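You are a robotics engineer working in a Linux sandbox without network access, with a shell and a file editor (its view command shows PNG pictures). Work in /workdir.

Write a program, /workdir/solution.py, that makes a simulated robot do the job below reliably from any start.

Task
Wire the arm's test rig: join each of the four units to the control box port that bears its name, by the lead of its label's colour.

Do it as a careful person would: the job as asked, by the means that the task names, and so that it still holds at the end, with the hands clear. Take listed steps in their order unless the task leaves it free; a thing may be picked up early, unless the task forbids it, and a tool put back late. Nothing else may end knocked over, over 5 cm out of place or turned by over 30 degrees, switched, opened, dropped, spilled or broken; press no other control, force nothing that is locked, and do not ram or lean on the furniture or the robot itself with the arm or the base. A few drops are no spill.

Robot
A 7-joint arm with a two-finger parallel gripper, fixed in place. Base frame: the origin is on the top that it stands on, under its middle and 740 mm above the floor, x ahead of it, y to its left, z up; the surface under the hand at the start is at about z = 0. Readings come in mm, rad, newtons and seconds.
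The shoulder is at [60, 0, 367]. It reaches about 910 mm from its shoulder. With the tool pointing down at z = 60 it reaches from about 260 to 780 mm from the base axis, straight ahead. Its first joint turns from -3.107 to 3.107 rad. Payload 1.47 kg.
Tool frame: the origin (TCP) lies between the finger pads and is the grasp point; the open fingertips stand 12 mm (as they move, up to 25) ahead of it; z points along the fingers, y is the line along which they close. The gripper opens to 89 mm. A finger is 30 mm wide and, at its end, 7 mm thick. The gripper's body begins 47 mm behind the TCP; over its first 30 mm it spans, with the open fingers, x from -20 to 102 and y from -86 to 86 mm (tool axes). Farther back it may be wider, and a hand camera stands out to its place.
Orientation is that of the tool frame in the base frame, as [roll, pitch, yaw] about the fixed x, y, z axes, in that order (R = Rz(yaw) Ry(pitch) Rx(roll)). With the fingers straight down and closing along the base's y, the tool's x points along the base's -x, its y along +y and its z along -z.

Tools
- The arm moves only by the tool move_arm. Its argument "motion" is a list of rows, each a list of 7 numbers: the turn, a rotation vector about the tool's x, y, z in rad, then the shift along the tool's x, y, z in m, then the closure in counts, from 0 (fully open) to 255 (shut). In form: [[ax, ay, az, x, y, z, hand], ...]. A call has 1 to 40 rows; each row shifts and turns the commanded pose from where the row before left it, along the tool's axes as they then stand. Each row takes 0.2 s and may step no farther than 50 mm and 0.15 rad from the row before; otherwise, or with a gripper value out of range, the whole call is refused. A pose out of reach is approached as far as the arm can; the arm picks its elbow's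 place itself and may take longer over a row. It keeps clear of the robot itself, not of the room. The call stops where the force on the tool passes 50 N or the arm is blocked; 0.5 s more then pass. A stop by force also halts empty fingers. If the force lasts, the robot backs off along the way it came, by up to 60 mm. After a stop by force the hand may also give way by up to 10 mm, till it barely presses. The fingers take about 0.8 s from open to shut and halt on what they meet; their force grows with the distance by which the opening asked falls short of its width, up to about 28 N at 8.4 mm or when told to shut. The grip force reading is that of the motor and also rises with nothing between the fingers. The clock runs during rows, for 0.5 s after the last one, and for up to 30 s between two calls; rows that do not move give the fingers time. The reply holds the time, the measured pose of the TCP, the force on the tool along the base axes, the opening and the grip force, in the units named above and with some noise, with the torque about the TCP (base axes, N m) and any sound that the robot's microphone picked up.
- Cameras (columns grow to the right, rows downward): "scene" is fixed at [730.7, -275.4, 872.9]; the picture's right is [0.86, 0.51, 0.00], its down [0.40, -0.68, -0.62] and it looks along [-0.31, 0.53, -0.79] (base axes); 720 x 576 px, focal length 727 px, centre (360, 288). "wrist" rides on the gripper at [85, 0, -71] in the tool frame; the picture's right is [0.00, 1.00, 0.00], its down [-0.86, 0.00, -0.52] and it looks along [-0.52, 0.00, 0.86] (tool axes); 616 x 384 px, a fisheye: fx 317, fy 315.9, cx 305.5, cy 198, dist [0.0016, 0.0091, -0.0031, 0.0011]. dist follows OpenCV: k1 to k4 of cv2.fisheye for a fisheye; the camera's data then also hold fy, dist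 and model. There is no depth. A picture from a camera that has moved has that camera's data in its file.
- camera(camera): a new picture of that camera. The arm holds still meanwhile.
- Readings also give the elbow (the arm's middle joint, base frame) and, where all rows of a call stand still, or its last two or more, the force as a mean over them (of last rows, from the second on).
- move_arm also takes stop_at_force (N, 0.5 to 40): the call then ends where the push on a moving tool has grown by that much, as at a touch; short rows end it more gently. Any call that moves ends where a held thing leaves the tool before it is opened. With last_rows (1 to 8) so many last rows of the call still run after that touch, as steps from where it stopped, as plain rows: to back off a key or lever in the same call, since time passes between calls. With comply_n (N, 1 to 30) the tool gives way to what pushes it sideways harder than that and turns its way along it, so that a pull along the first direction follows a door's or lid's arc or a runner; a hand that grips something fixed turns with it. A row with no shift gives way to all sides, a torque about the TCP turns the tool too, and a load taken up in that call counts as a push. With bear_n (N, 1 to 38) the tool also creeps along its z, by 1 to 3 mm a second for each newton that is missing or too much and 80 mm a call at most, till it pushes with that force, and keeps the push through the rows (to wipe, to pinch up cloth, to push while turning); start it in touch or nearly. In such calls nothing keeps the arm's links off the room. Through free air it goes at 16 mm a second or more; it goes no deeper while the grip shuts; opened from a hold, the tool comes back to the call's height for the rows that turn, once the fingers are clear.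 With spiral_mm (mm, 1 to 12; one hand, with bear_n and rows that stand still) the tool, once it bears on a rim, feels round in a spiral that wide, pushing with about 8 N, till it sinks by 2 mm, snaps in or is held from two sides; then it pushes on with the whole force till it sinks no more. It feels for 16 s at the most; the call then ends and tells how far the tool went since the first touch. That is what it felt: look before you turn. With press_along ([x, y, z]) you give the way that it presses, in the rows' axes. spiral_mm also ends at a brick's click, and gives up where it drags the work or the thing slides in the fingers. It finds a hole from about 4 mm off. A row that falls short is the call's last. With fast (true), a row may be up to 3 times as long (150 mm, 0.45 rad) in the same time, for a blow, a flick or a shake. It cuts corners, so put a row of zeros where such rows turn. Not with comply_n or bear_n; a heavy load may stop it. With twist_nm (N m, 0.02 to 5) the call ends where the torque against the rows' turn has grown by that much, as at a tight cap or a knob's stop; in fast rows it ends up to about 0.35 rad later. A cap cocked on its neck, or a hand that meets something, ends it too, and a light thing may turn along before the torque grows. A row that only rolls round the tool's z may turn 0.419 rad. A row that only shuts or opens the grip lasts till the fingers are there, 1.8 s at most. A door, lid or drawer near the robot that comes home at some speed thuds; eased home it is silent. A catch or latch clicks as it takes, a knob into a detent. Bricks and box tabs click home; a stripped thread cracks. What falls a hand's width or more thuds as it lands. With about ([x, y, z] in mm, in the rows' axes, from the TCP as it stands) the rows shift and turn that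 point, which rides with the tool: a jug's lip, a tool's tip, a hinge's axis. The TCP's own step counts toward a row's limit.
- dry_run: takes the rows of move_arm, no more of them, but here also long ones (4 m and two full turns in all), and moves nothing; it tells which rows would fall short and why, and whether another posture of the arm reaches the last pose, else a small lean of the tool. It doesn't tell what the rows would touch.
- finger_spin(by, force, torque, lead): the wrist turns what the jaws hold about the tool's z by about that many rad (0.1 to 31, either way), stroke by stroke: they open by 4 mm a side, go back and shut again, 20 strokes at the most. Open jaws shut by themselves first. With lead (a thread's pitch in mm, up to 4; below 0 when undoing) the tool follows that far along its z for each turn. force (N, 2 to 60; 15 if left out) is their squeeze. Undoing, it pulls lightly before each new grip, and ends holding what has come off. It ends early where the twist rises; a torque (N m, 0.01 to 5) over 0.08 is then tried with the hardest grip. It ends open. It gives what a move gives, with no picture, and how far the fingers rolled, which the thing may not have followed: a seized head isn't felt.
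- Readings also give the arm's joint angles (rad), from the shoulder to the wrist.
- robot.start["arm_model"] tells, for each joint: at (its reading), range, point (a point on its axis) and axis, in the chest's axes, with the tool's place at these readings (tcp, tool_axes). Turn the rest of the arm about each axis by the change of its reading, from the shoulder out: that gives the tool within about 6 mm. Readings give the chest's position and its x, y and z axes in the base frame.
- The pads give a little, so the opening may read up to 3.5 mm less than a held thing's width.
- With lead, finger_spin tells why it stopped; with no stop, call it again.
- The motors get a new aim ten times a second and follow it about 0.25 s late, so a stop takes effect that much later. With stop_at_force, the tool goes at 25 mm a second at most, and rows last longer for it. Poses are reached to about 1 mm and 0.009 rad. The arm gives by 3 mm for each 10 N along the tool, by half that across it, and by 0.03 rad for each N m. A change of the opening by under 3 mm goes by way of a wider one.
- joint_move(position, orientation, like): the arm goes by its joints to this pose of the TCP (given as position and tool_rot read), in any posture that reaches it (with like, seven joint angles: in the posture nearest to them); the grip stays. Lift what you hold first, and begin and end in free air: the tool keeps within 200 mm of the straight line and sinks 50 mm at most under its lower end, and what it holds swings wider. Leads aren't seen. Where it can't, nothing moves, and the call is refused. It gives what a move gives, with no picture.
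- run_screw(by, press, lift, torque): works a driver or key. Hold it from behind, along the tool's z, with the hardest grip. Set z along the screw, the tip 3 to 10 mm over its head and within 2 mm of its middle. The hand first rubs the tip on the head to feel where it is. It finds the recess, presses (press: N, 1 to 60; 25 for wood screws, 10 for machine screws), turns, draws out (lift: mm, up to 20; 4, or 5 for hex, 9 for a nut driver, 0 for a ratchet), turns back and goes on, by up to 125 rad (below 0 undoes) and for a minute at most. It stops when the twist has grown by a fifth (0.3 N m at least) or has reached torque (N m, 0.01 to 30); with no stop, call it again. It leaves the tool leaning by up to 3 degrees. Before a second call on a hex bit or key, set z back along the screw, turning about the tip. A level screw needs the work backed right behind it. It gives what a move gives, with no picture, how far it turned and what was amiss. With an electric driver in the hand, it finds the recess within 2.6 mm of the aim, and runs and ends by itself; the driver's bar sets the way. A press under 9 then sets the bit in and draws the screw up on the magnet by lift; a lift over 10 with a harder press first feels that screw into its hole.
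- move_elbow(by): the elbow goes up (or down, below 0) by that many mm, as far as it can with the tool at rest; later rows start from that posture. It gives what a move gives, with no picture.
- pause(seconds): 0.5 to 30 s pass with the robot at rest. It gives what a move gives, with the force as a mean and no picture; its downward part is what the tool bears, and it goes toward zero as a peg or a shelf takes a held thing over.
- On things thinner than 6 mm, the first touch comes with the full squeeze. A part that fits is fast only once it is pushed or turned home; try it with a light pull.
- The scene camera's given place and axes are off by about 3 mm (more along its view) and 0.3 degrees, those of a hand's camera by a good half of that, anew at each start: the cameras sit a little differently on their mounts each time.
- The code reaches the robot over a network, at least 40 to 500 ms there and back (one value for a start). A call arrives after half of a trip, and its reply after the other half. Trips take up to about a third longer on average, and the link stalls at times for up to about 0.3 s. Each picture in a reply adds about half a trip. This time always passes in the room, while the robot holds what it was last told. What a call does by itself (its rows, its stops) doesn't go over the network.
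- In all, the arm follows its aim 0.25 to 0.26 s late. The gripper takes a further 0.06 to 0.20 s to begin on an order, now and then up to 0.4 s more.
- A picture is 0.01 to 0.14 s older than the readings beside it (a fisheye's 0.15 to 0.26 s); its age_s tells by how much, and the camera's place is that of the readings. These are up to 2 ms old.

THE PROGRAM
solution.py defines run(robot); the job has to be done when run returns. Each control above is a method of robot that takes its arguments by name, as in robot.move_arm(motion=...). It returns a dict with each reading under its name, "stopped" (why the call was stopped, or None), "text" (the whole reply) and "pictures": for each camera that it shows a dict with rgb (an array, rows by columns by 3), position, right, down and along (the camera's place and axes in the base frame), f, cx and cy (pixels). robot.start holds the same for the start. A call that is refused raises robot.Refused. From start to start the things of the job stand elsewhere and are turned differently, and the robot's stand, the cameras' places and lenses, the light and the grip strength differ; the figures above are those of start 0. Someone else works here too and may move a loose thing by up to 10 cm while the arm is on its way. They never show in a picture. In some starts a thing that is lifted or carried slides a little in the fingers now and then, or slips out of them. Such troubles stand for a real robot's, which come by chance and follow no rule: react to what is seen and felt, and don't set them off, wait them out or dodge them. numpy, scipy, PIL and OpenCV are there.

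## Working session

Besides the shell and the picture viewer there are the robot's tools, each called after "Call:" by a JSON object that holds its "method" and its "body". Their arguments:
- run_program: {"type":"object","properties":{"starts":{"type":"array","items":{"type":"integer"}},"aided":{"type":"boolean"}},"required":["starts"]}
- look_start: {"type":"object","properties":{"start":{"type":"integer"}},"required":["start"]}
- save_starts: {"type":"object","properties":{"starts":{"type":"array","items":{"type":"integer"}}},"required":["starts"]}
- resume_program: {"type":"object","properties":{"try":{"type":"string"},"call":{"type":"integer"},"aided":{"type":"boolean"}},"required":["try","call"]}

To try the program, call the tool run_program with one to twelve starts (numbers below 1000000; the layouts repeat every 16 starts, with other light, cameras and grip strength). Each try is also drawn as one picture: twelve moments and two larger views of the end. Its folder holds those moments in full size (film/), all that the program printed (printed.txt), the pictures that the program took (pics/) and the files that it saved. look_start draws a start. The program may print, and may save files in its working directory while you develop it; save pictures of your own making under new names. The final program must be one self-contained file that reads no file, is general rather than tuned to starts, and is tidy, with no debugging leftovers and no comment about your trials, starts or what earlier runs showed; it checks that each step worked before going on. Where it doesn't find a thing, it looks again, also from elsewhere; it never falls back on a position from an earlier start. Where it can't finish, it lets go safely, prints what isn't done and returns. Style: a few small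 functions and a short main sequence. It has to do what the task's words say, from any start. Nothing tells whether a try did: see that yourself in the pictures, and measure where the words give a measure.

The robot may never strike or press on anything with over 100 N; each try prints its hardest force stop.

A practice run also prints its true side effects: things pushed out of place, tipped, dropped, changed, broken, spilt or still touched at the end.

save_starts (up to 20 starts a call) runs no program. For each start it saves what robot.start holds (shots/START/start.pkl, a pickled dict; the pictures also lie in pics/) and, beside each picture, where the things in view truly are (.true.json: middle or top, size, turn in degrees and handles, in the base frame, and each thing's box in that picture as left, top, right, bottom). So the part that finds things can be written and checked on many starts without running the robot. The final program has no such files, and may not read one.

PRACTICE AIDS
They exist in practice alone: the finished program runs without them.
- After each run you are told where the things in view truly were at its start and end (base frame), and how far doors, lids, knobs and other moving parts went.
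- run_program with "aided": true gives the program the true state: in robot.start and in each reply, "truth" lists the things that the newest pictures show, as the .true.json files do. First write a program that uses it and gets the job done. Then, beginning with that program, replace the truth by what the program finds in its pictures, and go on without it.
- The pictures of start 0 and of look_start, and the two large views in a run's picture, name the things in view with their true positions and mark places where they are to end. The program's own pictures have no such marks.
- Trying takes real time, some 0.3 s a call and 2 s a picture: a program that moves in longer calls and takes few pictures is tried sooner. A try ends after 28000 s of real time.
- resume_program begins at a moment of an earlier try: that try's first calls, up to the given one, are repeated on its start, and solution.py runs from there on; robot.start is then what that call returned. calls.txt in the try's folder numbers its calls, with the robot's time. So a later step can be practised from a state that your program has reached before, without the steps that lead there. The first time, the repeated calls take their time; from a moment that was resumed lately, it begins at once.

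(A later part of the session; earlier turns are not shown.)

```bash
cd /workdir; cat src/f_act.py
```

```text
# ---------------------------------------------------------------- plugging in

def hold_with(lean, camera_ahead):
    """The tool's pose in a lying plug's frame: fingertips just on the table, leaning toward the tip."""
    position = np.array([-4 - 27 * np.sin(lean), 0, 24.5 * np.cos(lean) + 15 * abs(np.sin(lean)) - BODY[2] / 2])
    return Pose(position, hand_axes(np.pi, -lean) if camera_ahead else hand_axes(0, lean))


# The lean keeps the hand's body off the motors.
HOLDS = [hold_with(lean, camera_ahead) for camera_ahead in (False, True) for lean in (0.28, 0.4, 0.12, 0.54)]


def tool_at(socket, hold, gap, left=0.0, up=0.0):
    """The tool's pose that has a held plug a gap short of home, rolled a little if that eases the reach."""
    place = np.array([-BODY[0] / 2 - gap, left, up])
    rolls = [Rotation.from_euler("x", roll).as_matrix() for roll in sorted(np.linspace(-0.07, 0.07, 29), key=abs)]
    return min((socket.pose.then(Pose(place, roll)).then(hold) for roll in rolls), key=strain)


def travel(arm, bench, goal, height=110.0, margin=4.0, **options):
    path = bench.route(arm.pose, goal, height, margin)
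    if path is None or not arm.move(*path, rest=2, **options):
        raise Failed("the hand's way was blocked")


def can_grasp(arm, bench, grasp, *onward):
    """Whether the hand has room and reach to come down to a pose, and reach to go on from there."""
    path = strain(grasp) < 5 and all(0.12 < twist(pose) < 4.8 for pose in (grasp, *onward)) \
        and bench.clearance(grasp) > 4 and bench.route(arm.pose, grasp, 160)
    return bool(path) and arm.reaches(*path, *onward)


def serves(arm, bench, hold, plug, socket):
    """Whether a hold suits both the plug as it lies and its socket."""
    grasp = plug.pose.then(hold)
    carry = bench.clearance(tool_at(socket, hold, 0)) > 0 and bench.route(grasp, tool_at(socket, hold, TIP + 8), 92, 0)
    return bool(carry) and can_grasp(arm, bench, grasp, *carry, tool_at(socket, hold, -8))


def pinch(arm, grasp, least, most):
    """Come down to the table round a thing and shut the fingers; tells whether its width is as expected."""
    arm.move(grasp.shifted(20 * UP), rest=1)
    arm.settle(grasp.shifted(20 * UP), 0.8)
    arm.move(grasp.shifted(-3 * UP), step=3.0, stop_at_force=3.5)
    log("   down", arm.pose.position - grasp.position, arm.reply["force"])  # DEV
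    if arm.pose.position[2] < grasp.position[2] + 4:
        arm.grip(0)
    log("   shut", arm.width, arm.reply["gripper_force"], arm.reply["force"])  # DEV
    if least < arm.width < most:
        return True
    let_go(arm)
    return False


def let_go(arm):
    arm.grip(OPENING)
    arm.move(arm.pose.shifted(45 * UP))


def pick_up(arm, bench, plug, hold):
    """Look closely at a plug and take it; gives the hold as it came out, or None if the plug is not free."""
    pics = []
    for height in (125, 50):
        travel(arm, bench, eased(plug.pose.then(hold).shifted(height * UP)))
        pics.append(arm.look())
        found = find_plugs(pics[-1], bench.row, plug.colour, near=plug.pose.position)
        if not found or abs(wrap(found[0].heading - plug.heading)) > 0.5:
            return None
        plug.pose = found[0].pose
    grasp = plug.pose.then(hold)
    if is_covered(pics, plug.colour, plug.pose, 8) or not bench.is_clear(arm.pose, grasp, margin=2) \
            or not pinch(arm, grasp, BODY[1] - 2, BODY[1] + 1.5):
        return None
    return Pose(plug.pose.inverse().apply(arm.pose.position) * [1, 0, 1], hold.axes)


def push_home(arm, socket, hold, left=0.0, up=0.0):
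    """Push the held plug into a socket, harder once it has entered; tells whether it snapped in."""
    for force in (17, 27):
        arm.move(tool_at(socket, hold, -force, left, up), step=2.0, stop_at_force=force)
        gap = (tool_at(socket, hold, 0).position - arm.pose.position) @ socket.pose.axes[:, 0]
        log("   pushed", force, round(gap, 1), arm.reply.get("heard"), (arm.pose.position - tool_at(socket, hold, 0).position) @ socket.pose.axes, arm.reply["force"], arm.width, arm.reply["time"], "roll", round(arm.pose.axes[2, 1], 3), round(tool_at(socket, hold, 0).axes[2, 1], 3))  # DEV
        if "snap" in arm.reply.get("heard", ""):
            return True
        if gap > 8:
            return False
    return gap < 2


def insert(arm, bench, socket, gripped):
    """Carry the gripped plug to its socket and push it home; tells whether it went in."""
    travel(arm, bench, tool_at(socket, gripped, TIP + 8), 92, 0, step=20.0, stop_at_force=12)
    for left, up in ((0, 0.5), (0, 2.2), (0, -1.5), (1.8, 0.5), (-1.8, 0.5)):
        hold = seen_hold(arm.look(), socket.colour, gripped) if arm.width > 10 else None
        if hold is None:
            return False
        arm.move(tool_at(socket, hold, TIP + 4, left, up), rest=1)
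        arm.settle(tool_at(socket, hold, TIP + 4, left, up))
        log("   aim", (arm.pose.position - tool_at(socket, hold, 0).position) @ bench.row.axes)  # DEV
        if push_home(arm, socket, hold, left, up):
            return True
        arm.move(tool_at(socket, hold, TIP + 8), step=10.0, rest=2)
    return False


def release_at(arm, bench, socket):
    """Let go of a plug in its socket, draw back till the camera sees it and note whether it sits home."""
    arm.grip(OPENING - 2)
    back = max(30, 25 + bench.row.inverse().then(arm.pose).then(MOUNT).position[0])
    arm.move(arm.pose.shifted(30 * UP - 4 * bench.inward), arm.pose.shifted(50 * UP - back * bench.inward), rest=2)
    gap = seating_gap(arm.look(), socket)
    socket.filled = gap is not None and gap < SEATED
    arm.grip(OPENING)


def plug_in(arm, bench, view, plug, socket):
    """Bring a plug into a socket; tells whether the plug lay free to be taken."""
    hold = next((hold for hold in HOLDS if serves(arm, bench, hold, plug, socket)), None)
    log("   hold", hold and [h is hold for h in HOLDS].index(True))  # DEV
    hold = hold and pick_up(arm, bench, plug, hold)
    if not hold:
        return False
    try:
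        if not insert(arm, bench, socket, hold):
            raise Failed(f"the {plug.colour} plug did not go in")
    except Failed:
        if arm.width > 10:
            put_down(arm, bench, view, plug.colour, hold)
        raise
    release_at(arm, bench, socket)
    if not socket.filled:
        raise Failed(f"the {plug.colour} plug did not stay home")
    return True


def reseat(arm, bench, socket, gap):
    """Take hold of a plug that stands out of its socket and push it home."""
    hold = HOLDS[0]
    travel(arm, bench, tool_at(socket, hold, gap).shifted(25 * UP), margin=0)
    arm.settle(tool_at(socket, hold, gap).shifted(25 * UP))
    if arm.move(tool_at(socket, hold, gap), step=3.0, stop_at_force=4):
        arm.grip(0)
        if abs(arm.width - BODY[1]) < 2:
            push_home(arm, socket, hold)
    release_at(arm, bench, socket)


# ---------------------------------------------------------------- moving a plug into the open

def room_map(pic, bench, colour):
    """A function that gives a place's distance from the other leads."""
    points = table_map(bench.row)
    distance = 2 * ndimage.distance_transform_edt(pic.sample(pic.others(colour), points) < 0.3)

    def room(place):
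        index = (bench.row.inverse().apply(place)[:2] + 460) / 2
        return ndimage.map_coordinates(distance, index[:, None], order=0)[0]
    return room


def resting_merit(bench, room, pose):
    """How good a level pose is for a plug to lie in: free of leads, in easy reach, facing the rig."""
    inward, left, _ = bench.row.inverse().apply(pose.position)
    if not (-330 < inward < -60 and -280 < left < 210):
        return -np.inf
    turn = abs(wrap(heading_of(pose.axes[:, 0]) - bench.heading))
    radius = np.linalg.norm(pose.position[:2] - SHOULDER)
    return min(room(pose.apply([-3, 0, 0])), 40) - 8 * max(0.0, turn - 0.8) \
        - 0.3 * max(0.0, inward + 120) - 0.7 * abs(radius - np.clip(radius, 260, 670))


def within_slack(bench, colour, place, used=0.0):
    return all(np.linalg.norm(place - s.pose.apply([-40, 0, 0])) < CABLE_SPAN - used
               for s in bench.sockets if s.filled and s.colour == colour)


def tow_plans(bench, pics, plug):
    """Ways to draw a plug into the open by its cable, best first: (merit, where to hold, where to end)."""
    room = room_map(pics[-1], bench, plug.colour)
    cable = max((trace_cable(pics[-1], end) for end in (plug, plug.turned())), key=len)
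    plans = []
    for i, start in list(enumerate(cable))[2::2]:
        link = plug.pose.position - start.position
        length = np.linalg.norm(link)
        worth = min(room(start.position), 25) - 25 * is_covered(pics, plug.colour, start, 18) \
            - 0.06 * abs(length - 65) - strain(start) + np.random.uniform(0, 6)
        for swing, distance in grid(np.arange(-1.6, 1.7, 0.2), np.arange(50, 200, 25)).reshape(-1, 2):
            end = flat_pose(start.position, heading_of(link) - swing).apply([-distance, 0, 0])
            lag = 2 * np.arctan(np.tan(swing / 2) * np.exp(-distance / length))
            end = flat_pose(end, heading_of(link) - swing + lag)
            merit = resting_merit(bench, room, end.then(flat_pose([length, 0, 0], 0)))
            if merit > -np.inf and within_slack(bench, plug.colour, end.position, 8 * i) and not strain(end) \
                    and bench.row.inverse().apply(end.position)[0] > -400:
                plans.append((worth + merit - 0.05 * distance, start, end))
    log("   plans", len(cable), len(plans))  # DEV
    return sorted(plans, key=lambda plan: -plan[0])


def tow(arm, bench, view, plug):
    """Draw a plug that is covered, hemmed in or out of reach into the open by its cable."""
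    inward, left, _ = bench.row.inverse().apply(plug.pose.position)
    target = bench.row.apply([min(inward + 10, -60), np.clip(left, -200, 130), 0])
    travel(arm, bench, arm.viewing(target, bench.heading, 0.1, 330))
    refused = []
    for merit, start, end in tow_plans(bench, [view, arm.look()], plug)[:600]:
        for hold in hold_with(0.1, False), hold_with(-0.1, True):
            grasp, drop = (pose.at_least(BODY[2] / 2).then(hold) for pose in (start, end))
            path = [grasp.shifted(8 * UP), drop.shifted(8 * UP), drop.shifted(2 * UP)]
            if refused.count(id(start)) > 2 or abs(twist(drop) - twist(grasp)) > 2 \
                    or min(twist(grasp), twist(drop)) < 0.3 or not bench.is_clear(grasp, *path):
                continue
            if not can_grasp(arm, bench, grasp, *path):
                refused.append(id(start))
                continue
            log("   tow", plug.colour, round(merit), start.position, round(np.degrees(heading_of(start.axes[:, 0]))), end.position, round(np.degrees(heading_of(end.axes[:, 0]))))  # DEV
            travel(arm, bench, grasp.shifted(50 * UP))
            if not pinch(arm, grasp, 0.5, 6) or not arm.move(*path, step=10.0, stop_at_force=7):
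                raise Failed(f"the {plug.colour} cable could not be drawn")
            let_go(arm)
            return
    raise Failed(f"no way was found to draw the {plug.colour} plug into the open")


def put_down(arm, bench, view, colour, hold):
    """Lay the held plug on a free part of the table."""
    room = room_map(view, bench, colour)
    spots = [flat_pose(place, bench.heading) for place in table_map(bench.row)[::6, ::6].reshape(-1, 3)
             if np.linalg.norm(place - arm.pose.position) < 200 and within_slack(bench, colour, place)]
    spot = max(spots, key=lambda s: resting_merit(bench, room, s) - 0.06 * np.linalg.norm(s.position - arm.pose.position))
    travel(arm, bench, spot.then(hold).shifted(22 * UP), 90, step=20.0, stop_at_force=12)
    arm.move(spot.then(hold).shifted(UP), step=4.0, stop_at_force=3.5)
    let_go(arm)


# ---------------------------------------------------------------- the job

def inspect(arm, bench, lean):
    """Look at all sockets, two at a time, note which are filled and push home what stands out."""
    for pair in zip(bench.sockets[::2], bench.sockets[1::2]):
        middle = (pair[0].pose.position + pair[1].pose.position) / 2 - BODY[0] / 2 * bench.inward
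        travel(arm, bench, arm.viewing(middle, bench.heading, lean, 200))
        pic = arm.look()
        for socket in pair:
            gap = seating_gap(pic, socket)
            socket.filled = gap is not None and gap < SEATED
            if gap is not None and not socket.filled:
                reseat(arm, bench, socket, gap)


def pair_up(bench, view, colour):
    """The loose plugs of a lead with their sockets, left with left, the one that leads the way first."""
    sockets = sorted((s for s in bench.sockets if s.colour == colour and not s.filled), key=bench.left_of)
    least = SURE - 0.06 * min((s.tries for s in sockets), default=0)
    plugs = sorted(find_plugs(view, bench.row, colour, len(sockets), least=least), key=bench.left_of)
    if len(plugs) < len(sockets):
        return [(plug, min(sockets, key=lambda s: abs(bench.left_of(s) - bench.left_of(plug)))) for plug in plugs]
    leftward = sum(map(bench.left_of, sockets)) > sum(map(bench.left_of, plugs))
    return list(zip(plugs, sockets))[::-1 if leftward else 1]


def rise(arm, bench, viewpoint=(0, 0)):
    """Go up to a view of the table, and undo any drift of the arm's posture."""
    goal = overview(bench.row, *viewpoint)
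    if not arm.move(*bench.route(arm.pose, goal, 110) or [arm.pose.at_least(goal.position[2])]):
        straight = Pose(goal.position, arm.pose.axes)       # an arm that is folded up can still go outward
        if bench.is_clear(arm.pose, straight):
            arm.move(straight)
    if arm.pose.position[2] < 150:
        raise Failed("the hand could not be raised")
    arm.unfold(goal)


def next_job(bench, view):
    """The next plug and its socket: lead by lead, wide loops first, and last what keeps failing."""
    def rank(colour):
        sockets = [socket for socket in bench.sockets if socket.colour == colour]
        return sum(socket.tries for socket in sockets) // 6, -np.ptp([bench.left_of(s) for s in sockets]) // 20

    for colour in sorted(COLOURS, key=rank):
        jobs = pair_up(bench, view, colour)
        if jobs:
            return min(jobs, key=lambda job: job[1].tries // 3)
    return None


def next_step(arm, bench, viewpoint):
    """Look over the table and plug in the next plug, or draw it into the open if it is not free."""
    rise(arm, bench, viewpoint)
    view = arm.look()
    job = next_job(bench, view)
    if job is None:
        inspect(arm, bench, 0.3)
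        for socket in bench.sockets:
            socket.tries += not socket.filled
        raise Failed("no loose plug was found")
    plug, socket = job
    log("step", arm.reply["time"], plug.colour, plug.pose.position[:2], round(np.degrees(plug.heading)), round(bench.left_of(socket)), socket.tries, round(plug.score, 2))  # DEV
    socket.tries += 1
    if socket.tries % 4 == 0 or not plug_in(arm, bench, view, plug, socket):
        tow(arm, bench, view, plug)


def wire(arm, bench):
    """Plug in until an inspection finds every socket filled; after a setback, look from elsewhere."""
    setbacks = 0
    for _ in range(60):
        try:
            if not all(socket.filled for socket in bench.sockets):
                next_step(arm, bench, VIEWPOINTS[setbacks % len(VIEWPOINTS)])
                continue
            inspect(arm, bench, 0.4)
            if all(socket.filled for socket in bench.sockets):
                return
        except (Failed, arm.robot.Refused) as failure:
            print(f"Setback: {failure}.")
            let_go(arm)
            setbacks += 1
            if setbacks > 20:
                return


def run(robot):
    arm = Arm(robot)
    try:
        bench = Bench(*survey(arm))
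        arm.grip(OPENING)
        wire(arm, bench)
        missing = sorted({socket.colour for socket in bench.sockets if not socket.filled})
        print(f"Not done: these leads are not fully plugged in: {', '.join(missing)}." if missing
              else "All four leads are plugged in.")
        rise(arm, bench)
        log("END", arm.reply["time"])  # DEV
    except (Failed, robot.Refused) as failure:
        print(f"Stopped with the job unfinished: {failure}.")
```

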